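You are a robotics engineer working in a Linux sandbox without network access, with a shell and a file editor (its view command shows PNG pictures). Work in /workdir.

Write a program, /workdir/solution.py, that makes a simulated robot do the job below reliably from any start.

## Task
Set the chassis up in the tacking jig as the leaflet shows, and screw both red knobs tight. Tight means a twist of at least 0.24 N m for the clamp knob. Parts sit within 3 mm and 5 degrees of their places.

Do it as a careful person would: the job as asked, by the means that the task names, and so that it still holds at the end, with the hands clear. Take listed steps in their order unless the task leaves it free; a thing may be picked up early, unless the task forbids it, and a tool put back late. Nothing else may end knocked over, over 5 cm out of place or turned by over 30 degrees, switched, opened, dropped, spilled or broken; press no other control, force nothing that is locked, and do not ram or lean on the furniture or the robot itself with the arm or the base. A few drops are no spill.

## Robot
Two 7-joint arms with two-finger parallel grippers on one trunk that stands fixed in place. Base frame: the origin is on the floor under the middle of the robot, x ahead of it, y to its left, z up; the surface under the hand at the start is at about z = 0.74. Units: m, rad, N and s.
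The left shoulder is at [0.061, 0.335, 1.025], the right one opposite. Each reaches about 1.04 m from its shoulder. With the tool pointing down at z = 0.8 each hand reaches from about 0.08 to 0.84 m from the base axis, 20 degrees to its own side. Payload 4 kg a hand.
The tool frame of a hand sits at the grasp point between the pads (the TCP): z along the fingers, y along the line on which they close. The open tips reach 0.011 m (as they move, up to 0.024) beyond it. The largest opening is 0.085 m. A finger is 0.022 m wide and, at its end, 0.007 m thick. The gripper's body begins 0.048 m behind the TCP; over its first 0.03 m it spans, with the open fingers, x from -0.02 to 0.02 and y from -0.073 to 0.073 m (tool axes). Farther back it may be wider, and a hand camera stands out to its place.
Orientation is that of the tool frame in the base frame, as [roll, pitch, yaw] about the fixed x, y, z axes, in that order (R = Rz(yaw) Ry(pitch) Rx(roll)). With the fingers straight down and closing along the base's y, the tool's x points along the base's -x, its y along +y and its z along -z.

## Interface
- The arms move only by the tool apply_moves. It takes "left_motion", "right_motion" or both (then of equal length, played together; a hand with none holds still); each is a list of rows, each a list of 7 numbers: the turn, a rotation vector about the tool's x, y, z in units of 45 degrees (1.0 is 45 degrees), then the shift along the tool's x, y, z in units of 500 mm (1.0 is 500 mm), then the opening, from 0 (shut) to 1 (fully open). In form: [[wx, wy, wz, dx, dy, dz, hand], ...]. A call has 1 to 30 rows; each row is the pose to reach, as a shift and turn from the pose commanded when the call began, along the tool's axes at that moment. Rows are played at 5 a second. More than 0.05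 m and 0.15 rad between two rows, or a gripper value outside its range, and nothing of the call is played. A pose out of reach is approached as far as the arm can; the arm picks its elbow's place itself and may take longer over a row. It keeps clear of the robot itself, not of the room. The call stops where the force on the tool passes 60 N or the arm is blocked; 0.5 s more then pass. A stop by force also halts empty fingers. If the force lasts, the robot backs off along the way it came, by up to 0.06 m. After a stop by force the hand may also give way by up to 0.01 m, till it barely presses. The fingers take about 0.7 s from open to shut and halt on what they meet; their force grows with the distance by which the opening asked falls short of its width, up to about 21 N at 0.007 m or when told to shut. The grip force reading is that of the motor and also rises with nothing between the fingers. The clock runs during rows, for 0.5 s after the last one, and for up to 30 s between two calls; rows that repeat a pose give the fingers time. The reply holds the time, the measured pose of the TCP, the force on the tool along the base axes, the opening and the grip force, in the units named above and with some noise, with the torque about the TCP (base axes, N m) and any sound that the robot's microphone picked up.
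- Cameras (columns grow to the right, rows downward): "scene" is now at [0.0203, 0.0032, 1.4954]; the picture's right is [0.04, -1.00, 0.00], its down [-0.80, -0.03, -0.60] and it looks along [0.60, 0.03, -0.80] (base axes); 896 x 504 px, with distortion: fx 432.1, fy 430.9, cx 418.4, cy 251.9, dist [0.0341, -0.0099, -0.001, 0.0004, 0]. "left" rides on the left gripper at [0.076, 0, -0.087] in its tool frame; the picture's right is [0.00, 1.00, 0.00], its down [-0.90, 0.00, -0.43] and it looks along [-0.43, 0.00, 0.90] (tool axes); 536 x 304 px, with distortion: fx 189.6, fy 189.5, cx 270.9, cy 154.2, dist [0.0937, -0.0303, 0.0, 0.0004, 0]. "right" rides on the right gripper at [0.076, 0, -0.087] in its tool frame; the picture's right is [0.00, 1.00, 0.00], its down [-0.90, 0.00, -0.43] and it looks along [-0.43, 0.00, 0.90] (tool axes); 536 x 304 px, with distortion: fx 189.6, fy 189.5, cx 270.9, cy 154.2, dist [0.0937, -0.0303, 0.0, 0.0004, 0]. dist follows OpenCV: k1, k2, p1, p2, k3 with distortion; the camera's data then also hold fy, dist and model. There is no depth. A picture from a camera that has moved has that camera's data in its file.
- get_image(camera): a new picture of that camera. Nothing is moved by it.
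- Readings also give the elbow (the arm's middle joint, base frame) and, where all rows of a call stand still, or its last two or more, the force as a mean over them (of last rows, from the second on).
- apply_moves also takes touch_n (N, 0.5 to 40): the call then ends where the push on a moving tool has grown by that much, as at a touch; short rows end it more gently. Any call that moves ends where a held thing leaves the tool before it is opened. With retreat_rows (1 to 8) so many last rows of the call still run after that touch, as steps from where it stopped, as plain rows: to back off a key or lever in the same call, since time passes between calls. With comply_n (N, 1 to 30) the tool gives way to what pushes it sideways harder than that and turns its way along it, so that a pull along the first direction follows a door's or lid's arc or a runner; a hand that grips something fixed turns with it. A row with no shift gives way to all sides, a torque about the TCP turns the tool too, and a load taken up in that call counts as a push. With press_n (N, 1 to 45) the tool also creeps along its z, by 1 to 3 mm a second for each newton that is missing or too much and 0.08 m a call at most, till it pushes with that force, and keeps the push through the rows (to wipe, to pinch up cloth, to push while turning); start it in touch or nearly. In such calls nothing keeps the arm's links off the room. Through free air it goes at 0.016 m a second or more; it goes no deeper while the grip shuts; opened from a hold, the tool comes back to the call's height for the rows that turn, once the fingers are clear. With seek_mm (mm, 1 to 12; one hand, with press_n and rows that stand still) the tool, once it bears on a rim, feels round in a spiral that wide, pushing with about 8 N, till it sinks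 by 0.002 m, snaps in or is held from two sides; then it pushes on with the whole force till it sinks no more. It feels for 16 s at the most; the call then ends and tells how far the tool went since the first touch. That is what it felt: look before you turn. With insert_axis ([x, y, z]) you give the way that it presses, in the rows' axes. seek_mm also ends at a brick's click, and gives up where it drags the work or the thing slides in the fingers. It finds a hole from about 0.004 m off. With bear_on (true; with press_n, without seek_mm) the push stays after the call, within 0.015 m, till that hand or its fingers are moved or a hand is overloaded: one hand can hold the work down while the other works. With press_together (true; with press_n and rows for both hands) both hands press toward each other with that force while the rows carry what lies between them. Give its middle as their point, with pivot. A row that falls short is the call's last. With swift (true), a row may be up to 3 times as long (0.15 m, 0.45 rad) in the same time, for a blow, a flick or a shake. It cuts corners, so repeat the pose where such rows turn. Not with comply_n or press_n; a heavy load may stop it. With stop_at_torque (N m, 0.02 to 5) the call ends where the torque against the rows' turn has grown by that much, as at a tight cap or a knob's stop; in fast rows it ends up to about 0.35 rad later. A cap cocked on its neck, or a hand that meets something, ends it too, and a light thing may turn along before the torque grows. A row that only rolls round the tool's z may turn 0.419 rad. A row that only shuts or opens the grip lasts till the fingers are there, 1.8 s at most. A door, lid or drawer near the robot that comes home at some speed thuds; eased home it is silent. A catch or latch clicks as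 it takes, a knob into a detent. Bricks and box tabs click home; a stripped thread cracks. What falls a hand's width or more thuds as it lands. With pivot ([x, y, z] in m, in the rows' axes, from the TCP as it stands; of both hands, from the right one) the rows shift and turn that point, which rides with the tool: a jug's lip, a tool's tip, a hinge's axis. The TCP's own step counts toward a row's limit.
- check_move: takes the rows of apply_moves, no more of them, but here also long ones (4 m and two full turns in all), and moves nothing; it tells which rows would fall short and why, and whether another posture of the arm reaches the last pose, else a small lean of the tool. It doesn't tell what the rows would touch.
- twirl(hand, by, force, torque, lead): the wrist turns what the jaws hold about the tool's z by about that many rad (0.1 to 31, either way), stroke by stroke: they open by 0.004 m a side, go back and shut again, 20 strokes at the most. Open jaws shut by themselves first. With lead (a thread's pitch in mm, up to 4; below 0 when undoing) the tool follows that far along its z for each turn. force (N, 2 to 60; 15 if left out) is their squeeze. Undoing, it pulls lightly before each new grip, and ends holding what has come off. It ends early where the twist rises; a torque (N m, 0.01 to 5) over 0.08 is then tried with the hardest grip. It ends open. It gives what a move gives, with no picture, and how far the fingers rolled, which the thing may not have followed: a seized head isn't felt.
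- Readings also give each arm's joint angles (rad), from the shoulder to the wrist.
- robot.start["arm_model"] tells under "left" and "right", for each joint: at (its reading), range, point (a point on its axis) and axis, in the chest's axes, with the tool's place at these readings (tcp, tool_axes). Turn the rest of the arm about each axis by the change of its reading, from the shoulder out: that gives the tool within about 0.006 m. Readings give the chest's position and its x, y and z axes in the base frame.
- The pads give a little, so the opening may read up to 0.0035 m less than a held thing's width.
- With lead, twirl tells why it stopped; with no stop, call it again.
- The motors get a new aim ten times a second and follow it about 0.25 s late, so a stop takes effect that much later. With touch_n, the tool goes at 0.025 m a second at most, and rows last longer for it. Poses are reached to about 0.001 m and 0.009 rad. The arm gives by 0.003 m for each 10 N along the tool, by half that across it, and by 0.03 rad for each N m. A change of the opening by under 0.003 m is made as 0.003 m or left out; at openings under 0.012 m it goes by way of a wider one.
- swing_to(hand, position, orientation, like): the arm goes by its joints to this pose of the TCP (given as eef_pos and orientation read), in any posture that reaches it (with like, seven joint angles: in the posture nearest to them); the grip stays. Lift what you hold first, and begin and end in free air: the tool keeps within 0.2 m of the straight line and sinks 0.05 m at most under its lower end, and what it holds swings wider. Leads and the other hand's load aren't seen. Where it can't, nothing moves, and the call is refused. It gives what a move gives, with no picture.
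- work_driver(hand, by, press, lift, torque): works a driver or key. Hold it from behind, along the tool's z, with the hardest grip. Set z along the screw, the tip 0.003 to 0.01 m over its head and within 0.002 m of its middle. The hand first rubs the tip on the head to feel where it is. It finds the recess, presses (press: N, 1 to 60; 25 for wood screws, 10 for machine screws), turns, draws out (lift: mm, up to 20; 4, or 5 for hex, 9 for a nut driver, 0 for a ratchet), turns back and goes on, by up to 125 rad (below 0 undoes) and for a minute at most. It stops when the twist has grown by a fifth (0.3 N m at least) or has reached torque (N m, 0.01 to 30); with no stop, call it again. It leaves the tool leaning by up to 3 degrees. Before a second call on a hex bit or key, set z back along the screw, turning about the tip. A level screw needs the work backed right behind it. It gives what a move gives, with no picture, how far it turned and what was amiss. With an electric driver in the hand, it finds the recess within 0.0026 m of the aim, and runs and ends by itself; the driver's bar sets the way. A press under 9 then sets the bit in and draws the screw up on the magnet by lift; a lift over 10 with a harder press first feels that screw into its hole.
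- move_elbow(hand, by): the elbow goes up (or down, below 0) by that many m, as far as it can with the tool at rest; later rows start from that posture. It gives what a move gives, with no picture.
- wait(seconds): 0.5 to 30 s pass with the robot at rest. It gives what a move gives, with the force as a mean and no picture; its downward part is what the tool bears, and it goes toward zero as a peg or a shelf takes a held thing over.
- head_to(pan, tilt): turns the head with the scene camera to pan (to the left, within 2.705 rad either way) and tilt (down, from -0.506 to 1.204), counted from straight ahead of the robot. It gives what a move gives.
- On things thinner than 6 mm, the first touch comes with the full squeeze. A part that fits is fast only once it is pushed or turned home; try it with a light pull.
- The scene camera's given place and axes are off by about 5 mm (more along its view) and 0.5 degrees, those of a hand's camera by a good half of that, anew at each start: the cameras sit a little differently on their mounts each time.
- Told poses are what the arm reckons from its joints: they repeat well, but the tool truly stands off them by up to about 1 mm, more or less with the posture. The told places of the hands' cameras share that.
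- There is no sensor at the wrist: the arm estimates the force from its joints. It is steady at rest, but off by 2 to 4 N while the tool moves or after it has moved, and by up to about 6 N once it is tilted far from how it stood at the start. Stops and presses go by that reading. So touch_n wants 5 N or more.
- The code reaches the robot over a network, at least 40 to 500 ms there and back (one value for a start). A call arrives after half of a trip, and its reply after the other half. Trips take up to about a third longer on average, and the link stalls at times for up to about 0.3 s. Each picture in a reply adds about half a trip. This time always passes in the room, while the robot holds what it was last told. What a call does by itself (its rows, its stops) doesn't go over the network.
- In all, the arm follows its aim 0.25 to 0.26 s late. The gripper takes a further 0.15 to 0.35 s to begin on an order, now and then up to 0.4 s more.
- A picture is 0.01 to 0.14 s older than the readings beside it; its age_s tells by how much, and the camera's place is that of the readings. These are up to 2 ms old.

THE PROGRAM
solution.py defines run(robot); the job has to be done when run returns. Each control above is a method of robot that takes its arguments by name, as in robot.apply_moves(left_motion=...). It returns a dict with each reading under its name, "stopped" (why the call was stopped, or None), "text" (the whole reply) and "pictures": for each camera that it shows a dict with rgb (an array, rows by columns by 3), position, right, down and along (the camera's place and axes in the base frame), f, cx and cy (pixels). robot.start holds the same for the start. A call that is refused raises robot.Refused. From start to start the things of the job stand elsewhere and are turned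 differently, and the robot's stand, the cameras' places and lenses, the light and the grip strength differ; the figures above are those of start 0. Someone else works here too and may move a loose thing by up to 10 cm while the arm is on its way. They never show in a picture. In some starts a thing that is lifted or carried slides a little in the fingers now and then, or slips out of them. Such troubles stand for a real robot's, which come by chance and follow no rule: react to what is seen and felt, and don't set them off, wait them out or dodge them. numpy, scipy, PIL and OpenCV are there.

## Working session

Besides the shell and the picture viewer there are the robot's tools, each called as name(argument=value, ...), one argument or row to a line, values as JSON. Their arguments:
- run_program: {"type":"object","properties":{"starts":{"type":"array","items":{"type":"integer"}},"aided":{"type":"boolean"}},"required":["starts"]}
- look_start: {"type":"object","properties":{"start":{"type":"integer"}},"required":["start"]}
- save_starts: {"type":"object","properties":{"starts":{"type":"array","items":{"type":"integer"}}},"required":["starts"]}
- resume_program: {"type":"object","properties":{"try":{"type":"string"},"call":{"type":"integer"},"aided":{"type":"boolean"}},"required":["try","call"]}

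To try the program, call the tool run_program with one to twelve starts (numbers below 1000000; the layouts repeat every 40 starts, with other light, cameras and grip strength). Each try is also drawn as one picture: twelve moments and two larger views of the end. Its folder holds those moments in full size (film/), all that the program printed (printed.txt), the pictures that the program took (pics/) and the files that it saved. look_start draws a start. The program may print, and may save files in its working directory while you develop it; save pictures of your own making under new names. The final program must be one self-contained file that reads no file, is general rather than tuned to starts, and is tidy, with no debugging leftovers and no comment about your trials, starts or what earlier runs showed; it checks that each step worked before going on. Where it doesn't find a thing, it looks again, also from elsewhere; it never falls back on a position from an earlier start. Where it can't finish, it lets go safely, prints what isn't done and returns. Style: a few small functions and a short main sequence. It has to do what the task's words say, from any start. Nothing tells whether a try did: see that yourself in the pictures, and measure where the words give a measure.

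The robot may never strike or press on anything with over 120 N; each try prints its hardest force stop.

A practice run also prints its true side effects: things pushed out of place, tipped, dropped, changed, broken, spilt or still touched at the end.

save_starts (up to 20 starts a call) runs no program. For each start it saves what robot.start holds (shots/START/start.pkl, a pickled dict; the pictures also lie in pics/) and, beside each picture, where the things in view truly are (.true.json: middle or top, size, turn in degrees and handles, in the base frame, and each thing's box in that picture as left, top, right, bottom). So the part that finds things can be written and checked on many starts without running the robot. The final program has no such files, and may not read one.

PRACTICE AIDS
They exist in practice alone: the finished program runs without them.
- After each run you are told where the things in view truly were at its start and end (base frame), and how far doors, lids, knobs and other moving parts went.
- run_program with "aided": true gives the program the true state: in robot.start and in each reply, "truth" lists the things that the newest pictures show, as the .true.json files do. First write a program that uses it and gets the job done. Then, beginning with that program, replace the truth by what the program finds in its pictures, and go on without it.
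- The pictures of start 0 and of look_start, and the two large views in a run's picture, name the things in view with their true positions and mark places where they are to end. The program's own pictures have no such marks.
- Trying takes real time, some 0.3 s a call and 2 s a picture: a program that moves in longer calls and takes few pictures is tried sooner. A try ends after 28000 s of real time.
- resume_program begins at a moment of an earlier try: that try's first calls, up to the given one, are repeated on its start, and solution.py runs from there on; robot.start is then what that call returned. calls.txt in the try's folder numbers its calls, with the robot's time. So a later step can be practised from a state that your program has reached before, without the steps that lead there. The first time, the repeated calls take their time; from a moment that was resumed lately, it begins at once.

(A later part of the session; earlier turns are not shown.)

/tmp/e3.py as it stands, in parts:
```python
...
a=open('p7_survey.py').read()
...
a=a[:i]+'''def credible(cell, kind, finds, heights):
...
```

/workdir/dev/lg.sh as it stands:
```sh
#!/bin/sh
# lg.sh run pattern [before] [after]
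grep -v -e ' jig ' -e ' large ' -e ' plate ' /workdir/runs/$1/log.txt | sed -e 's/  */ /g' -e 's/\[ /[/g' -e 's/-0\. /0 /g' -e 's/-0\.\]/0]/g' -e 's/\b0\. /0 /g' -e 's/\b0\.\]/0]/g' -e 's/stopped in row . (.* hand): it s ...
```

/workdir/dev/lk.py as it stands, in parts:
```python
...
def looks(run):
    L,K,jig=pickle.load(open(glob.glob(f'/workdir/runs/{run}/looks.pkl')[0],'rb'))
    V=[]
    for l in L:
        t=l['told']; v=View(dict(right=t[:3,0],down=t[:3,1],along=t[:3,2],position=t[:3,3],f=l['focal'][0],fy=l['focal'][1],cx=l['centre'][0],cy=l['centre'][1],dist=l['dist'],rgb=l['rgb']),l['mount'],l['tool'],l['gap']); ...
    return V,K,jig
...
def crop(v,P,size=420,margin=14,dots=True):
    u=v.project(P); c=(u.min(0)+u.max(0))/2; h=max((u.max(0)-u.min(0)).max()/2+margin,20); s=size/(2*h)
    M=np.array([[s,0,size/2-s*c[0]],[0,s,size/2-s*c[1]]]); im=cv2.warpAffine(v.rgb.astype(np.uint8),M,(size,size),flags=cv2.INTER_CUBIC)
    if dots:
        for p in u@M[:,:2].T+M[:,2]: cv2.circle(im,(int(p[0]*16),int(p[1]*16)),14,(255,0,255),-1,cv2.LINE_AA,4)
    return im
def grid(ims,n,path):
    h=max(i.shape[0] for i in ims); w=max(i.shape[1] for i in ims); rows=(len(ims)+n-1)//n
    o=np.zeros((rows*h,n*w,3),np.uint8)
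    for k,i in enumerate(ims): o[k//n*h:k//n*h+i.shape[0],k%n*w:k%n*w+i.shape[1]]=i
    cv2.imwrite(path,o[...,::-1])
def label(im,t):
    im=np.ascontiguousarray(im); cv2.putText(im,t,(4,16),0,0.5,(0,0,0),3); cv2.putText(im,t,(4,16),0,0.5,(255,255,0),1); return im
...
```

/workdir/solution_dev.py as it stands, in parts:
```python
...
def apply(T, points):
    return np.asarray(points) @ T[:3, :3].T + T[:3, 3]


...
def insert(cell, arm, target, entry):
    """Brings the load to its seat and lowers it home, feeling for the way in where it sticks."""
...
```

```bash
cd /workdir; W=230 dev/lg.sh 016_start0 '^\[(10[7-9]|1[1-9][0-9]|2[0-9][0-9])\]' | grep -v 'small\|close' | head -70; cat runs/016_start0/printed.txt | tail -5
```

```text
[107] hold 0.83 [0 0.01 0 ][0 0 0] | 0.97 [0.89 0.04 -0.21][0 0.1 -0.1] 0.0021 TRUE [-0.7 -0.7 4.9] t1 
[107] lower [-0.21 -0.83 -0.3 ] [-0.36 0.26 0.25] [-1.7 -2.2 5. ] False
[107] redrive left [1.1 0.14 -2.1 ] [-0.01 0.91 -0.75 1.36 0.68 1.07 -0.85]
[109] SEAT wall 0.54 [-1.24 0.68 0.17][-0.1 0.1 -0.3] | 0.84 [-0.85 1.17 6.38][-0.6 -7.9 0.4] TRUE [-0.9 0.2 8.1] t9
[111] SEAT wall 0.59 [-1.55 -0.22 0.62][0 -0.1 -1. ] | 0.96 [1.2 0.64 3.42][-1.4 -9.2 -0.1] TRUE [-0.9 0.2 8.1] t9
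[111] UNSEATED wall
[113] again wall 0.81 [-1.9 1.02 0.04] tilt 9 2 TRUE [-0.2 -1.5 4.7] t9
[113] PLAN wall left 0.8 lean [13.23 4. ] head 0 0 [25.71 0 46.46] swing 0 from [0.62 0.12 0.79] to [0.62 0.12 0.77] seat 759.8
[113] down [-0.59 -0.04 -0.31] None
[113] gap 0.0021 [-0.3 -2.3 1.6]
[114] hold 0.87 [0 1.04 0 ][0 0 0] | 0.81 [0.96 -1.48 -2.29][-0.2 0.9 -0.1] 0.0021 TRUE [-0.9 -1.3 4.5] t0 
[115] hold 0.8 [0 0.01 0 ][0 0 0] | 0.97 [0.86 0.04 -0.2 ][0 0.1 -0.1] 0.0021 TRUE [-1. -0.5 4.5] t0 
[115] lower [-0.73 -1.04 -1.4 ] [-0.13 0.06 -0.14] [-0.1 0.7 2.6] True
[117] SEAT wall 0.7 [-1.25 0.25 0.06][0 0.3 -0.9] | 0.9 [-0.37 0.59 8.44][-0.1 -9.4 -0.4] TRUE [-0.9 0.2 8.1] t9
[119] SEAT wall 0.48 [-0.72 0.63 0.26][-0.1 0 -0.1] | 0.9 [-1.69 0.66 1.87][-1. -9.5 -0.5] TRUE [-0.9 0.2 8.1] t9
[119] UNSEATED wall
[121] again wall 0.62 [-0.48 0.92 0.03] tilt 10 2 TRUE [1.3 -1.4 6.2] t9
[121] PLAN wall left 0.8 lean [13.5 4. ] head 0 0 [25.71 0 46.46] swing 0 from [0.62 0.12 0.79] to [0.62 0.12 0.77] seat 798.3
[121] down [-0.41 -0.18 -0.31] None
[121] gap 0.0021 [-0.4 -1.7 1.9]
[122] hold 0.83 [0 1.13 0 ][0 0 0.2] | 0.81 [1.3 -1.35 -1.93][-0.2 0.6 0.3] 0.0021 TRUE [2.5 -0.7 6.1] t1 
[123] hold 0.87 [0 -0.03 0 ][0 0 0.1] | 0.9 [0.01 -0.03 -0.15][0 0.1 0.1] 0.0021 TRUE [2.3 -1.1 6.4] t1 
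[123] lower [0.03 -0.93 -2.1 ] [-0.19 -0.19 -0.37] [-0.3 -0.4 2.5] False
[125] SEAT wall 0.57 [-0.01 0.78 0.19][-0.1 0.2 -0.3] | 0.63 [1.24 0.65 6.5 ][-0.7 -7.9 -0.4] TRUE [2.1 0.2 10.1] t11
[127] SEAT wall 0.66 [0.59 -0.02 0.45][0 0 -1.4] | 0.9 [0.56 1.11 4.01][-1.4 -10.7 -0.3] TRUE [2.1 0.2 10.1] t11
[127] UNSEATED wall
[129] again wall 0.64 [1.75 -0.92 -0.09] tilt 11 2 TRUE [-0.2 0 6.2] t11
[129] PLAN wall left 0.7 lean [3.16 -7.5 ] head 0 0 [-31.2 0 37.31] swing 0 from [0.62 0.12 0.79] to [0.62 0.12 0.77] seat 836.6
[129] down [-0.25 -0.28 -0.16] None
[129] gap 0.0021 [0.8 0.1 0.5]
[130] hold 0.67 [0 1.12 0 ][0 0 0.2] | 1.0 [0.96 0.75 0.1 ][0.2 -1.1 0.6] 0.0021 TRUE [-0.4 -1. 5.2] t0 SLID
[131] hold 0.88 [0 0.03 0 ][0 0 0] | 0.88 [0.27 0.03 -0.29][0 0.1 0 ] 0.0021 TRUE [-1.2 -1.1 6.5] t1 
[131] lower [-1.02 -0.57 -2.75] [0.07 0.33 -0.39] [1.1 1.5 1.7] False
[133] SEAT wall 0.96 [-0.44 0.81 0.76][-0.1 -0.3 0 ] | 0.97 [-0.24 0.96 1.16][0.5 -0.6 -0.1] TRUE [-0.9 0.2 0.1] t0
[135] again wall 1.0 [-0.11 -0.09 0.26] tilt 0 2 TRUE [-0.1 -1.5 -0.3] t0
[135] PLAN wall left 0.59 lean [4. 4.] head -24 0 [-25.71 0 43.46] swing 0 from [0.66 0.4 0.77] to [0.62 -0.02 0.77] seat 868.9
[135] down [-0.27 -0.33 0.28] None
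[135] gap 0.0021 [1.2 0.8 0.7]
[136] hold 0.9 [-0.32 1.08 0 ][0 0 0.3] | 0.78 [2.01 1.04 -0.23][0.2 -0.1 0.3] 0.0021 TRUE [0.7 -0.6 -6.6] t3 
[137] hold 0.83 [-0.06 0.08 0 ][0 0 -0.1] | 0.77 [-0.03 0.01 -0.02][0 0.5 0 ] 0.0021 TRUE [1.2 -0.3 -7.5] t3 
[137] lower [0.26 -0.92 12.4 ] [-0.03 -0.16 -0.2 ] [0.9 -0.3 3.6] True
[137] seek [0.5 -0.52 9.46] [1.5 -5. 7.2] None left joints allow a turn about the tool's z of: [4.189, -2.967] / the left tool went since the first touch: [0.0007, 0.0003, -0.0029]
[137] redrive left [0.34 3.7 -6.04] [0.33 1. -0.65 1.02 0.61 1.25 -0.92]
[138] hold 0.9 [0.3 -0.03 0 ][0 0 0] | 0.87 [-0.95 -0.03 -0.06][0 1.1 0 ] 0.0021 TRUE [2.2 -0.8 -0.9] t12 
[139] hold 0.93 [0.07 -0.01 0 ][0 0 0] | 0.93 [0.19 -0.01 -0.09][0 0.5 0 ] 0.0021 TRUE [2.3 -1. -0.3] t12 
[139] lower [0 -0.41 10.83] [0.15 0.19 -0.18] [-0.2 -1.9 2. ] True
[139] seek [2.62 -0.66 7.74] [1.5 -0.6 5.9] None left joints allow a turn about the tool's z of: [4.189, -2.793] / the left tool went since the first touch: [0.0024, -0.0006, -0.0029]
[139] redrive left [-2.3 1.4 -5.46] [0.35 0.99 -0.6 1.02 0.57 1.23 -0.92]
[140] hold 0.83 [0.21 -0.04 0 ][0 0 0.3] | 0.93 [-1.18 -0.06 -0.14][0 1.4 0.3] 0.0021 TRUE [1.6 -0.6 1.2] t12 
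[141] hold 0.97 [0.03 -0.03 0 ][0 0 0.1] | 0.93 [-1.41 -0.04 -0.11][0 1.3 0.1] 0.0021 TRUE [2. -0.3 1.2] t12 
[141] lower [0.28 -0.43 9.01] [0.16 0.33 0.17] [-0.5 -0.5 0.8] True
[141] seek [6.22 -2.5 5.86] [0.7 -0.8 8.3] None left joints allow a turn about the tool's z of: [4.189, -2.793] / the left tool went since the first touch: [0.0057, -0.0012, -0.0032]
[141] redrive left [-1. 1.3 -5.14] [0.37 1. -0.57 0.99 0.54 1.24 -0.88]
[142] hold 0.93 [0.09 0.05 0 ][0 0 0] | 0.9 [-1.08 1.53 0.36][0.2 -0.3 0.3] 0.0021 TRUE [1.8 -2.3 4.1] t13 
[142] redrive left [1.36 -0.34 4.62] [-0.53 0.96 -0.71 1.38 0.67 0.98 0.11]
[142] lower [1.13 -0.07 -0.23] [0.26 -0.24 -0.06] [2.3 -2.5 14. ] False
[142] redrive left [-4.4 0.76 -9.1 ] [-0.52 0.95 -0.71 1.37 0.64 1.01 0.13]
[142] TROUBLE the wall did not go into its seat 981.9 665.6
[150] redrive right [-1.96 -0.46 0.52] [0.42 0.33 -0.47 1.94 0.42 0.81 -1.14]
[158] redrive left [-0.86 0.3 2.62] [-0.11 0.38 -0.95 2. 0.61 0.84 -1.17]
[174] TROUBLE no wall was found 1088.0 1112.2
[174] redrive left [-0.38 0.5 -2.38] [0.11 0.43 -0.99 2. 0.69 0.92 -1.48]
[206] TROUBLE no wall was found 1220.2 1245.0
[214] redrive right [-2.48 -0.6 0.42] [-0.18 0.45 -1.09 2. 0.72 0.91 -1.29]
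[240] again wall 0.4 [0.47 -0.25 0.09] tilt 0 2 TRUE [11.1 14. -8.1] t90
[240] TROUBLE the wall is no longer where it was 1395.6 1388.8
[256] redrive left [-1.26 0.9 1.62] [-0.22 0.48 -1.16 2. 0.77 0.94 -1.33]
[272] TROUBLE no wall was found 1502.4 1526.9
[272] END 1698 cpu 242
Looking again: no wall was found
Looking again: the wall is no longer where it was
Looking again: no wall was found
Not in place: wall, divider, divider, spine, post, post, strap, strap, washer, washer, knob, knob
placed 8 jig [621.02  50.85]
```

```bash
cd /workdir; cat dev/lk.py
```

```text
from h import *
def looks(run):
    L,K,jig=pickle.load(open(glob.glob(f'/workdir/runs/{run}/looks.pkl')[0],'rb'))
    V=[]
    for l in L:
        t=l['told']; v=View(dict(right=t[:3,0],down=t[:3,1],along=t[:3,2],position=t[:3,3],f=l['focal'][0],fy=l['focal'][1],cx=l['centre'][0],cy=l['centre'][1],dist=l['dist'],rgb=l['rgb']),l['mount'],l['tool'],l['gap']); v.info=l; V.append(v)
    return V,K,jig
def things_of(v):
    o=[]
    for k,T,p in v.info['things']:
        t=Thing(k,T); t.placed=p; o.append(t)
    return o
def crop(v,P,size=420,margin=14,dots=True):
    u=v.project(P); c=(u.min(0)+u.max(0))/2; h=max((u.max(0)-u.min(0)).max()/2+margin,20); s=size/(2*h)
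    M=np.array([[s,0,size/2-s*c[0]],[0,s,size/2-s*c[1]]]); im=cv2.warpAffine(v.rgb.astype(np.uint8),M,(size,size),flags=cv2.INTER_CUBIC)
    if dots:
        for p in u@M[:,:2].T+M[:,2]: cv2.circle(im,(int(p[0]*16),int(p[1]*16)),14,(255,0,255),-1,cv2.LINE_AA,4)
    return im
def grid(ims,n,path):
    h=max(i.shape[0] for i in ims); w=max(i.shape[1] for i in ims); rows=(len(ims)+n-1)//n
    o=np.zeros((rows*h,n*w,3),np.uint8)
    for k,i in enumerate(ims): o[k//n*h:k//n*h+i.shape[0],k%n*w:k%n*w+i.shape[1]]=i
    cv2.imwrite(path,o[...,::-1])
def label(im,t):
    im=np.ascontiguousarray(im); cv2.putText(im,t,(4,16),0,0.5,(0,0,0),3); cv2.putText(im,t,(4,16),0,0.5,(255,255,0),1); return im
def cell_at(run,i):
    V,K,jig=looks(run); s=int(run.split('start')[1])
    cell=Cell(FakeRobot(0,s%40) if False else FakeRobot(s%40)); cell.jig=jig; cell.things=things_of(V[i-1]); return cell,V
if __name__=='__main__':
    # lk.py run kept|raw idx...   (indices as in the log, 1-based)
    V,K,jig=looks(sys.argv[1]); ids=[int(a) for a in sys.argv[3:]]; ims=[]
    if sys.argv[2]=='raw':
        ims=[label(cv2.resize(V[i-1].rgb.astype(np.uint8),None,fx=1.4,fy=1.4,interpolation=cv2.INTER_CUBIC),str(i)) for i in ids]; grid(ims,2,'/workdir/v/a.png')
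    else:
        for i,kind,T,tag in K:
            if i+1 in ids: ims.append(label(crop(V[i],apply(T,visible_edges(kind,T,V[i])[:,:3]),380),f'{i+1} {kind} {tag}'))
        grid(ims,4,'/workdir/v/a.png')
```

```bash
cd /workdir/dev; python lk.py 016_start0 raw 99 100 101 102 103 108; ls ../runs/016_start0 ../runs/016_start0/film
```

```text
../runs/016_start0:
calls.txt
film
film.png
log.txt
looks.pkl
pics
printed.txt
solution.py

../runs/016_start0/film:
00_0s.png
01_37s.png
02_88s.png
03_154s.png
04_218s.png
05_358s.png
06_501s.png
07_779s.png
08_913s.png
09_1074s.png
10_1328s.png
11_1536s.png
```

View /workdir/v/a.png

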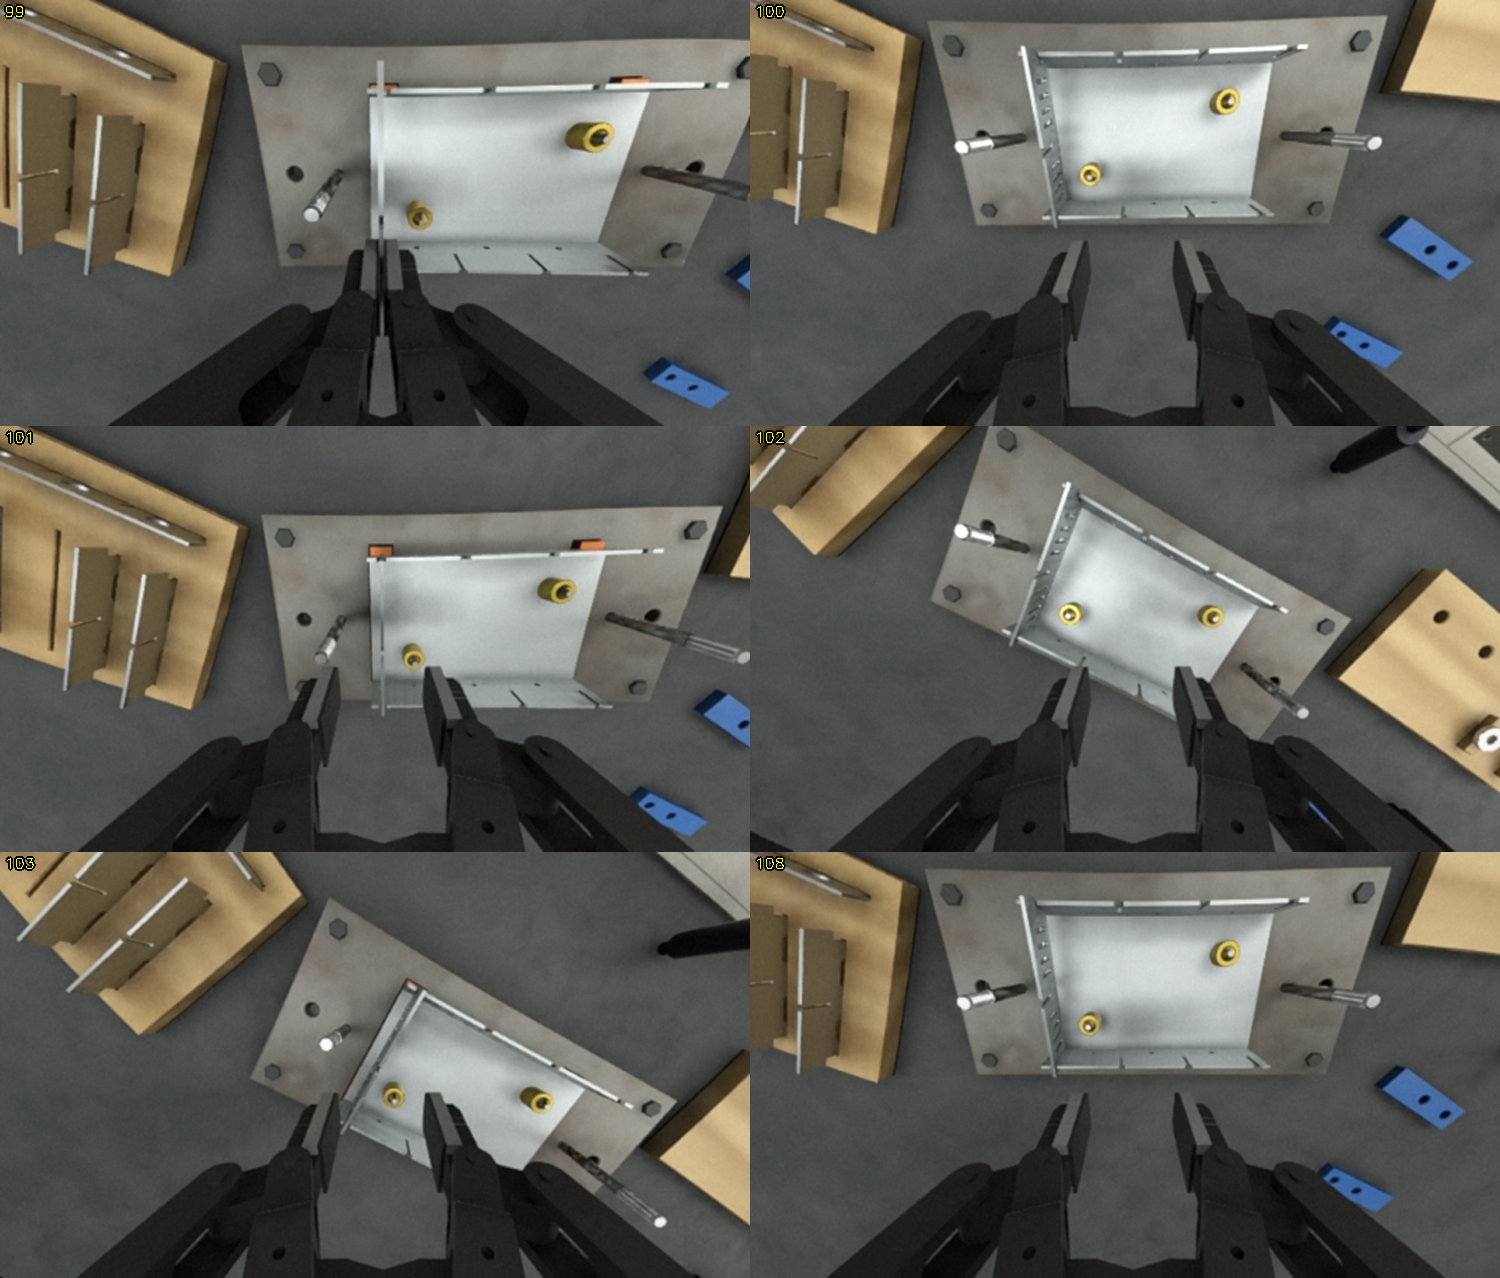

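```bash
cd /workdir/dev; cat > /tmp/z.py <<'E'
import sys; sys.path.insert(0,'/workdir/dev')
from lk import *
V,K,jig=looks('016_start0')
ims=[]
for i in (99,100,101,102,103,108,109,132,133):
    v=V[i-1]; P=apply(jig,np.array([[-0.085,0.04,0.02],[-0.055,0.06,0.065]]))
    ims.append(label(crop(v,P,480,14,False),str(i)))
grid(ims,3,'/workdir/v/a.png')
E
python /tmp/z.py
```

```text
(no output)
```

```bash
cd /workdir; W=215 dev/lg.sh 016_start2 '.' | grep -v 'small\|close\|redrive' | head -60
```

```text
[5] cal left [670.53 -0.62 759.79] -90.0127 0.9945 [3.92 0.93 -0.42 -0.84 2.54 2. ]
[10] cal right [669.85 -0.3 759.34] -89.9931 0.9879 [0.68 -0.02 0.67 3.72 -5.43 -0.89]
[28] again bar 0.82 [-0.43 -0.36 -0.83] tilt 0 2 TRUE [0.5 1.2 0.1] t0
[28] PLAN bar right 1.38 lean [22.5 22.5] head 61 -45 [-5.43 0 28.27] swing 0 from [0.79 0 0.75] to [0.38 -0.07 0.74] stop 165.8
[28] down [0.1 -0.1 -0.03] None
[28] gap 0.0159 [-0.2 1.9 0.6]
[28] TROUBLE the bar slipped out of the fingers 101.4 179.3
[46] again bar 0.49 [-3.6 -7.9 -4.25] tilt 0 2 TRUE [4.7 8.9 2. ] t90
[46] PLAN bar right 1.52 lean [22.5 22.5] head 64 -45 [-1.43 0 28.27] swing 0 from [0.8 -0.01 0.75] to [0.38 -0.07 0.74] stop 281.7
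[46] down [0.34 -0.61 0.08] None
[46] gap 0.0119 [-0.3 1.6 1.7]
[46] TROUBLE the fingers did not get hold of the bar 216.1 297.1
[64] again bar 0.6 [2.34 -2.28 3.22] tilt 25 2 TRUE [-3.7 1.8 -3.8] t90
[64] PLAN bar right 1.1 lean [4.89 4. ] head 65 -45 [6.28 0 29.09] swing 0 from [0.81 -0.01 0.75] to [0.38 -0.07 0.74] stop 398.8
[64] down [0.26 -0.22 -0.58] None
[64] gap 0.0124 [-0.5 0.9 2.3]
[65] hold 0.59 [0.3 1.93 0 ][0 0 -0.8] | 1.0 [-2.71 -0.05 5.62][0.1 -15.5 -0.9] 0.0124 TRUE [2.3 -0.9 2.7] t98 SLID
[65] lower [-0.33 -0.73 -1.62] [-0.01 0.08 0.04] [-0.3 0.2 0.6] False
[67] again bar 0.91 [0.62 -0.24 0.83] tilt 0 2 TRUE [-0.7 0.2 0.5] t0
[67] PLAN bar left 1.46 lean [7.5 7.5] head -58 0 [31.22 0 30.93] swing 0 from [0.48 -0.01 0.75] to [0.67 0.07 0.76] seat 440.7
[67] down [-0.27 0 0.67] None
[67] gap 0.0159 [0.5 -1.3 1.5]
[68] hold 0.83 [-0.67 0.4 0 ][0 0 0.2] | 0.93 [-0.6 0.4 -0.74][0 -1.1 0.2] 0.0159 TRUE [-0.3 0.2 0.2] t0 
[69] hold 0.97 [-0.03 0.1 0 ][0 0 0] | 0.97 [-0.02 0.09 -1.22][0 -0.7 0 ] 0.0159 TRUE [-1.4 0.6 0.9] t0 
[69] lower [0.12 0.24 1.17] [0.1 -0.07 0.4 ] [1.8 -0.3 -1.7] True
[69] draw [-3.62 0.14 3.03] [5. -0.1 -0.6] False
[71] SEAT bar 0.97 [0.48 -0.12 -0.18][-0.1 0.1 -0.2] | 0.97 [1.51 -0.37 0.07][-2.2 0.4 -0.1] TRUE [-0.2 0.5 0.4] t0
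[73] again bar 0.6 [0.47 -1.58 2.89] tilt 15 2 TRUE [-0.5 0.6 -0.9] t90
[73] PLAN bar left 1.45 lean [6.77 7.5 ] head -48 0 [27.22 0 30.93] swing 0 from [0.38 -0.08 0.75] to [0.67 -0.07 0.76] seat 476.7
[73] down [-0.48 -0.3 0.69] None
[73] gap 0.0124 [0.9 0 4.5]
[74] hold 0.61 [-0.07 0.68 0 ][0 0 0] | 0.79 [0.63 -0.54 9.79][-0.1 4.7 0.6] 0.0124 TRUE [-0.9 0.1 -0.2] t83 
[75] hold 0.89 [-0.48 0.52 0 ][0 0 0] | 0.97 [-0.41 1.37 2.14][0 -5.9 0.3] 0.0124 TRUE [-0.9 0.1 -0.2] t83 
[75] lower [0.81 0.36 3.56] [0 -0.12 -0.29] [-1. 0.2 -1.7] True
[75] seek [-2.39 1.36 0.3 ] [0 -0.7 -0.1] SANK
[75] draw [-2.32 1.63 0.98] [6.7 -2.2 -2.2] False
[77] SEAT bar 0.79 [-0.63 -0.65 1.99][0.3 -0.4 0 ] | 0.69 [0.7 -0.09 -6.17][5.7 1. 0 ] TRUE [-0.2 2.5 2.4] t90
[79] again pin 0.69 [0.33 -0.57 0.1 ] tilt 0 2 TRUE [0.3 0.2 0.1] t0
[79] PLAN pin left 0.34 lean [0 0] head -45 -90 [0 0 39.15] swing 0 from [0.54 -0.15 0.76] to [0.65 0.05 0.75] seat 522.4
[79] down [-0.19 0.23 -1.07] None
[79] gap 0.0159 [0.5 0 1.6]
[79] TROUBLE the pin slipped out of the fingers 536.8 430.3
[105] TROUBLE no free way for the arm 671.5 655.1
[153] TROUBLE no free way for the arm 908.0 885.0
[179] TROUBLE no free way for the arm 1046.8 1030.5
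[205] TROUBLE no free way for the arm 1187.4 1171.0
[205] END 1280 cpu 341
```

View /workdir/v/a.png

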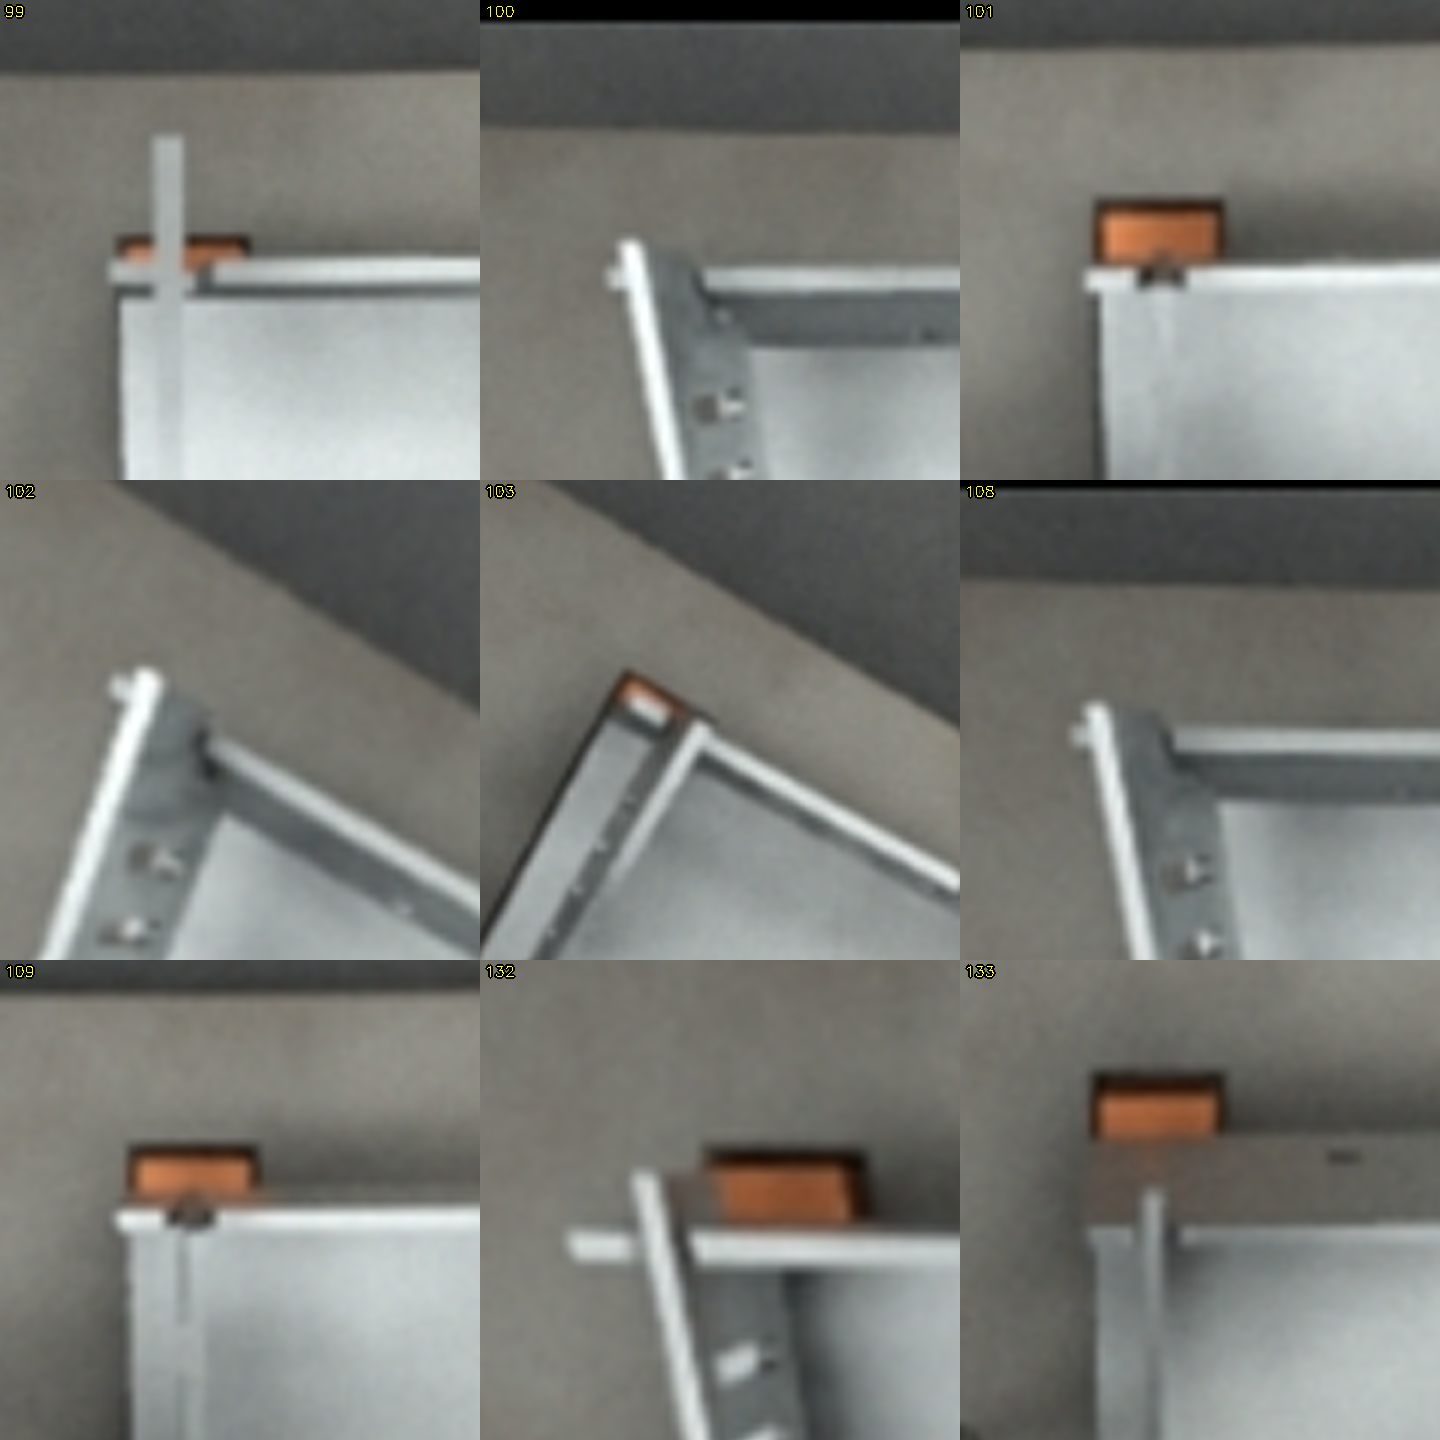

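```bash
cd /workdir; W=215 dev/lg.sh 016_start2 '^\[(9[0-9]|10[0-9])\]' | head -30; echo; W=215 dev/lg.sh 016_start7 '.' | grep -v 'small\|close\|redrive' | head -70
```

```text
[95] small strap 0.91 [0.64 -0.42 0.74] 0; 0.90 [0.63 -0.27 0.74] 0;
[95] small knob 0.90 [0.48 -0.2 0.75] 0; 0.89 [0.87 -0.31 0.75] 0;
[95] small boss 0.74 [0.56 -0.3 0.75] 0; 0.72 [0.68 -0.25 0.75] 0;
[95] small post 0.70 [0.82 -0.16 0.77] 0; 0.49 [0.83 -0.08 0.75] 90;
[99] close post 0.61 [0.82 -0.16 0.77] 0; 0.53 [0.83 -0.08 0.75] 90;
[99] small pin 0.71 [0.81 -0.44 0.76] 0; 0.42 [0.57 -0.13 0.75] 90; 0.32 [0.67 -0.11 0.78] 0;
[105] close pin 0.71 [0.81 -0.44 0.76] 0; 0.35 [0.57 -0.13 0.75] 90;
[105] small washer 0.66 [0.75 -0.38 0.77] 0; 0.65 [0.75 -0.33 0.77] 0; 0.42 [0.56 -0.13 0.74] 0;
[105] TROUBLE no free way for the arm 671.5 655.1

[5] cal left [619.96 -49.74 760.01] -90.1422 0.9783 [0.8 0.86 -1.23 -0.12 -0.88 -0.88]
[10] cal right [620.22 -48.26 758.49] -90.1827 0.9892 [1.5 -0.83 -0.3 -1.65 -0.5 -1.28]
[38] again bar 0.87 [0.19 1.32 -0.41] tilt 0 2 TRUE [-0.5 -1.1 0.6] t0
[38] PLAN bar right 1.78 lean [7.5 7.5] head 76 0 [-31.22 0 30.93] swing 0 from [0.77 -0.06 0.75] to [0.62 0.02 0.76] seat 213.5
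[38] down [-0.02 -0.24 -0.95] None
[38] gap 0.016 [-0.8 1.3 0 ]
[39] hold 0.74 [-0.46 0.22 0 ][0 0 0.1] | 0.92 [-1.38 0.63 0.89][0.1 -1.2 0.1] 0.016 TRUE [-0.9 -1.8 1. ] t0 
[40] hold 0.91 [-0.78 0.49 0 ][0 0 0] | 0.93 [-1.64 0.51 0.75][0.1 0 0 ] 0.016 TRUE [0.5 -1.3 0.5] t0 
[40] lower [0.1 0.78 5.37] [-0.01 0.09 0.09] [-0.7 -0.3 1.4] True
[40] seek [-1.16 -1.18 1.11] [-0.3 1.2 0 ] SANK
[40] draw [-1.14 -1.3 1.71] [7.1 3.4 -3.3] False
[42] SEAT bar 0.9 [-0.27 -0.13 -0.96][-0.2 0.4 0 ] | 0.96 [-1.3 -0.16 -1.83][-2. 0 0] TRUE [-0.3 -2. 0.7] t0
[44] again bar 0.9 [-0.43 0.53 -1.57] tilt 0 2 TRUE [-0.4 -1.2 1.4] t0
[44] PLAN bar right 6.96 lean [30. 30.] head -6 90 [12.32 0 29.84] swing 45 from [0.94 -0.35 0.74] to [0.47 0 0.74] stop 270.7
[44] down [0.35 -0.09 0.41] None
[44] gap 0.016 [-0.2 -1.2 -2.4]
[45] hold 0.87 [-0.03 0.37 0 ][0 0 0.5] | 1.0 [4.49 0.41 4.61][-0.1 -2. 0.4] 0.016 TRUE [-0.5 3.7 1.8] t0 
[45] lower [0.65 0.37 -1.16] [0 -0.19 -0.19] [-0.9 1.1 2. ] False
[47] again bar 0.89 [-0.26 5.23 -1.59] tilt 0 2 TRUE [0.3 -1.2 1.6] t0
[47] PLAN bar right 1.36 lean [-7.5 -7.5] head 90 0 [27.22 0 30.93] swing 0 from [0.47 0.01 0.74] to [0.62 -0.12 0.76] seat 302.6
[47] down [-0.4 0.55 -0.05] None
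[47] gap 0.016 [0.6 -0.1 -0.6]
[47] TROUBLE the bar slipped out of the fingers 102.3 319.5
[75] again bar 0.78 [1.4 0.48 -1.91] tilt 6 2 TRUE [-1.3 -0.7 1.9] t0
[75] PLAN bar right 2.63 lean [-1.16 0 ] head 0 0 [40. 0 32.15] swing 0 from [0.62 -0.12 0.76] to [0.62 -0.12 0.76] seat 485.6
[75] down [-0.25 0.29 -0.5 ] None
[75] gap 0.0163 [-0.2 -1.1 1.1]
[76] hold 0.72 [-0.27 0.49 0 ][0 0 0.3] | 0.94 [-1.44 0.92 3.31][0.1 -3.7 0.2] 0.0163 TRUE [-0.2 -0.4 5.5] t6 SLID
[77] hold 0.98 [-0.05 0.18 0 ][0 0 -0.1] | 0.93 [-0.29 0.2 -0.41][0.1 1.1 -0.1] 0.0163 TRUE [-0.2 -0.1 4.9] t7 
[77] lower [-0.5 -0.15 4.49] [-0.32 -0.1 -0.06] [-0.4 0.7 -0.4] True
[77] seek [5.31 -1.78 0.33] [0 -0.1 -2.1] SANK
[77] draw [1.11 -1.69 0.53] [2.1 -0.9 -1.7] False
[79] SEAT bar 0.9 [0.74 0.2 -0.51][-0.2 -1. 0.2] | 0.97 [2.02 -0.06 -0.58][-2.9 -1.5 0.1] TRUE [2.1 -1. 2.7] t2
[81] again pin 0.78 [0.13 0 -0.07] tilt 0 2 TRUE [-0.8 -1.1 0.3] t0
[81] PLAN pin right 0.69 lean [22.5 22.5] head 30 75 [-8.17 -4.72 33.27] swing 0 from [0.87 -0.31 0.76] to [0.46 0 0.74] stop 531.8
[81] down [-0.3 -0.4 -0.5] None
[81] gap 0.016 [-0.5 -0.3 0.8]
[82] hold 0.86 [-0.17 0.89 0 ][0 0 0] | 0.86 [-1.11 0.86 1.24][-0.1 0.1 0 ] 0.016 TRUE [-0.4 -1.4 -0.4] t0 
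[82] lower [0.74 -0.49 -0.09] [0.17 -0.27 0.14] [0.3 -1.6 4.7] False
[84] again pin 0.68 [-0.52 -1.38 -0.28] tilt 0 2 TRUE [0.5 0.4 0.3] t0
[84] PLAN pin left 0.33 lean [0 0] head -45 -90 [0 0 39.15] swing 0 from [0.46 0 0.76] to [0.6 0 0.75] seat 573.6
[84] down [0.22 0.18 -0.27] None
[84] gap 0.0156 [1.6 2.2 0.6]
[85] hold 0.75 [-0.19 1.03 0 ][0 0 0] | 0.8 [-2.86 1.1 3.06][-0.1 0.3 0 ] 0.0156 TRUE [0.4 -0.5 0.1] t1 
[86] hold 0.8 [-0.07 0.01 0 ][0 0 0] | 0.68 [0.86 0.05 0.84][-0.1 5.3 0 ] 0.0156 TRUE [0.5 -0.9 0.7] t1 
[86] lower [-0.55 -0.58 -0.1 ] [-0.08 -0.17 0.08] [-1.2 1. 3.7] False
[88] SEAT pin 0.89 [-0.45 -0.23 -0.15][0.1 -0.2 0 ] | 0.89 [-0.39 -0.13 -0.19][0.4 -0.6 0 ] TRUE [-0.2 -1.1 0.7] t0
[90] again pin 0.66 [0.11 -0.42 0.6 ] tilt 0 2 TRUE [-0.5 -0.4 0.4] t0
[90] PLAN pin right 0.35 lean [0 0] head -15 90 [0 0 39.15] swing 0 from [0.69 -0.55 0.76] to [0.64 -0.1 0.75] seat 614.5
[90] down [-0.04 0.18 -0.82] None
[90] gap 0.016 [1.3 0.7 -3.2]
[91] hold 0.76 [0.4 0.73 0 ][0 0 0] | 0.9 [0 0.69 0.66][0.1 -2. 0 ] 0.016 TRUE [-0.4 -1.7 0.3] t1 
[92] hold 0.81 [0.22 -0.02 0 ][0 0 0] | 0.85 [-0.63 -0.03 1.16][0 -1.3 0 ] 0.016 TRUE [-0.3 -2.1 0.6] t0 
[92] lower [0.5 -0.17 0.66] [-0.07 0.15 -0.09] [0.3 -0.5 3.9] False
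[94] SEAT pin 0.94 [-0.25 -0.1 -1. ][-0.2 0.2 0 ] | 0.93 [-0.43 -0.41 -2.63][-0.3 1.1 0 ] TRUE [0 -0.9 0.7] t0
[96] again channel 0.95 [-0.74 1.04 -0.91] tilt 0 2 TRUE [0.2 -1.8 0.9] t0
[96] PLAN channel right 0.11 lean [0 0] head 26 90 [0 49. 39.52] swing 0 from [0.39 0.1 0.76] to [0.62 -0.05 0.77] seat 652.4
[96] down [-0.27 -0.41 -0.72] None
[96] gap 0.0019 [0.4 0 0.3]
[97] hold 0.98 [-0.83 0.62 0.83][0.7 0 0.1] | 0.98 [-0.87 0.71 1.02][0.6 0 0 ] 0.0019 TRUE [0.4 -0.4 0.8] t1 
[98] hold 0.98 [-0.07 0.1 0.15][-0.1 0 -0.1] | 0.98 [-0.08 0.1 0.16][-0.1 0.1 -0.1] 0.0019 TRUE [0 -0.1 1. ] t0 
[98] lower [0.47 -0.46 1.2 ] [-0.49 -0.26 0.18] [-0.1 0.5 -1. ] True
[100] SEAT channel 0.88 [-1.16 0.34 0.83][0.1 -1.6 0.4] | 0.89 [-1.09 0.35 1.02][0.1 -1.9 0.4] TRUE [-1.1 -1. 2.7] t2
[102] again boss 0.58 [0.48 -0.09 -0.28] tilt 90 2 TRUE [-0.6 -1. 0.2] t90
[102] PLAN boss right 13.99 lean [-45. 45.] head 156 75 [-21.43 0 23.93] swing 45 from [0.49 -0.26 0.75] to [0.6 0 0.77] seat 690.5
[102] down [0.39 -0.22 0.19] None
[102] gap 0.0 [-0.3 1.2 -1. ]
[102] TROUBLE the fingers did not get hold of the boss 607.7 706.5
[124] again boss 0.57 [0.08 0.2 -0.05] tilt 90 2 TRUE [-0.7 -1.3 0.2] t90
[124] PLAN boss right 13.99 lean [-45. 45.] head 150 75 [-21.43 0 23.93] swing 45 from [0.5 -0.26 0.75] to [0.6 0 0.77] seat 815.0
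```

```bash
cd /workdir; show(){ awk -v a=$2 -v b=$3 '{t=$0; if (match($0,/[0-9]+\.[0-9]+ s/)) {x=substr($0,RSTART,RLENGTH-2)+0; if (x>=a && x<=b) print substr($0,1,200)}}' runs/$1/calls.txt; echo; }; head -3 runs/016_start2/calls.txt | cut -c1-300; show 016_start2 170 183;  show 016_start2 528 540; show 016_start7 306 322; W=215 dev/lg.sh 016_start9 'TROUBLE' 6 6 | grep -v 'small\|close\|redrive'
```

```text
1 7.1 s swing_to
2 14.1 s swing_to
3 15.8 s apply_moves
66 171.2 s apply_moves
67 172.4 s apply_moves
68 174.5 s apply_moves
69 176.0 s apply_moves
70 177.5 s apply_moves
71 179.3 s apply_moves

222 528.0 s apply_moves
223 529.3 s apply_moves
224 531.4 s apply_moves
225 533.4 s apply_moves
226 534.9 s apply_moves
227 536.8 s apply_moves

124 306.6 s apply_moves
125 307.8 s apply_moves
126 309.3 s apply_moves
127 311.4 s apply_moves
128 316.3 s apply_moves
129 317.6 s apply_moves
130 319.5 s apply_moves

[142] gap 0.0176 [-0.3 1.3 0.4]
[143] hold 0.52 [-0.09 0.2 0 ][0 0 0] | 0.97 [-3.56 -0.85 2.71][0.5 0.8 0.1] 0.0176 TRUE [1.3 -0.2 3.3] t0 SLID
[144] hold 0.97 [0.08 -0.13 0 ][0 0 0] | 0.97 [0.22 0.01 -0.06][0.3 0.4 0.1] 0.0176 TRUE [0.8 -0.5 4. ] t1 
[144] lower [0.88 0.16 9.16] [0.1 -0.38 0.24] [-0.5 0.7 1.2] True
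[144] seek [-0.55 3.63 -2.84] [-1.6 -0.4 0.3] SANK
[146] SEAT post 0.86 [-0.38 -0.11 0.17][-0.1 -0.1 0 ] | 0.86 [-0.39 -0.13 0.36][-0.1 -0.2 0 ] TRUE [-0.8 0.9 1.2] t0
[146] TROUBLE no post was found 941.2 684.1
[164] again post 0.53 [0.14 -0.77 -0.05] tilt 0 2 TRUE [-0.2 0.7 0.9] t0
--
[184] lower [-0.68 0.07 -1.82] [0.26 0.04 0.02] [2.6 1. 0.8] False
[186] SEAT washer 0.96 [0.73 0.57 0.17][0.1 0 0 ] | 0.99 [0.72 0.58 0.14][2.1 0.4 0 ] TRUE [0.2 0.9 0.2] t0
[188] again washer 0.6 [-0.05 -0.34 -0.09] tilt 0 2 TRUE [-75.1 493.3 51.9] t0
[188] PLAN washer right 0.01 lean [0 0] head 0 30 [0 0 22.88] swing 0 from [0.7 -0.29 0.77] to [0.62 0 0.82] seat 1170.8
[188] down [0.13 -0.04 -0.18] None
[188] gap 0.0228 [2.1 -0.1 -0.5]
[188] TROUBLE the washer slipped out of the fingers 1097.0 1183.3
[212] again washer 0.34 [-0.21 -0.01 -2.56] tilt 6 2 TRUE [64.4 -38.4 60.6] t0
[212] TROUBLE the washer is no longer where it was 1277.8 1252.7
[252] again washer 0.63 [-0.1 -0.11 -0.43] tilt 0 2 TRUE [-54.9 417.8 60. ] t0
[252] PLAN washer right 1.04 lean [7.5 7.5] head 75 30 [1.25 4.65 26.67] swing 0 from [0.68 -0.21 0.76] to [0.62 0 0.82] seat 1425.0
```

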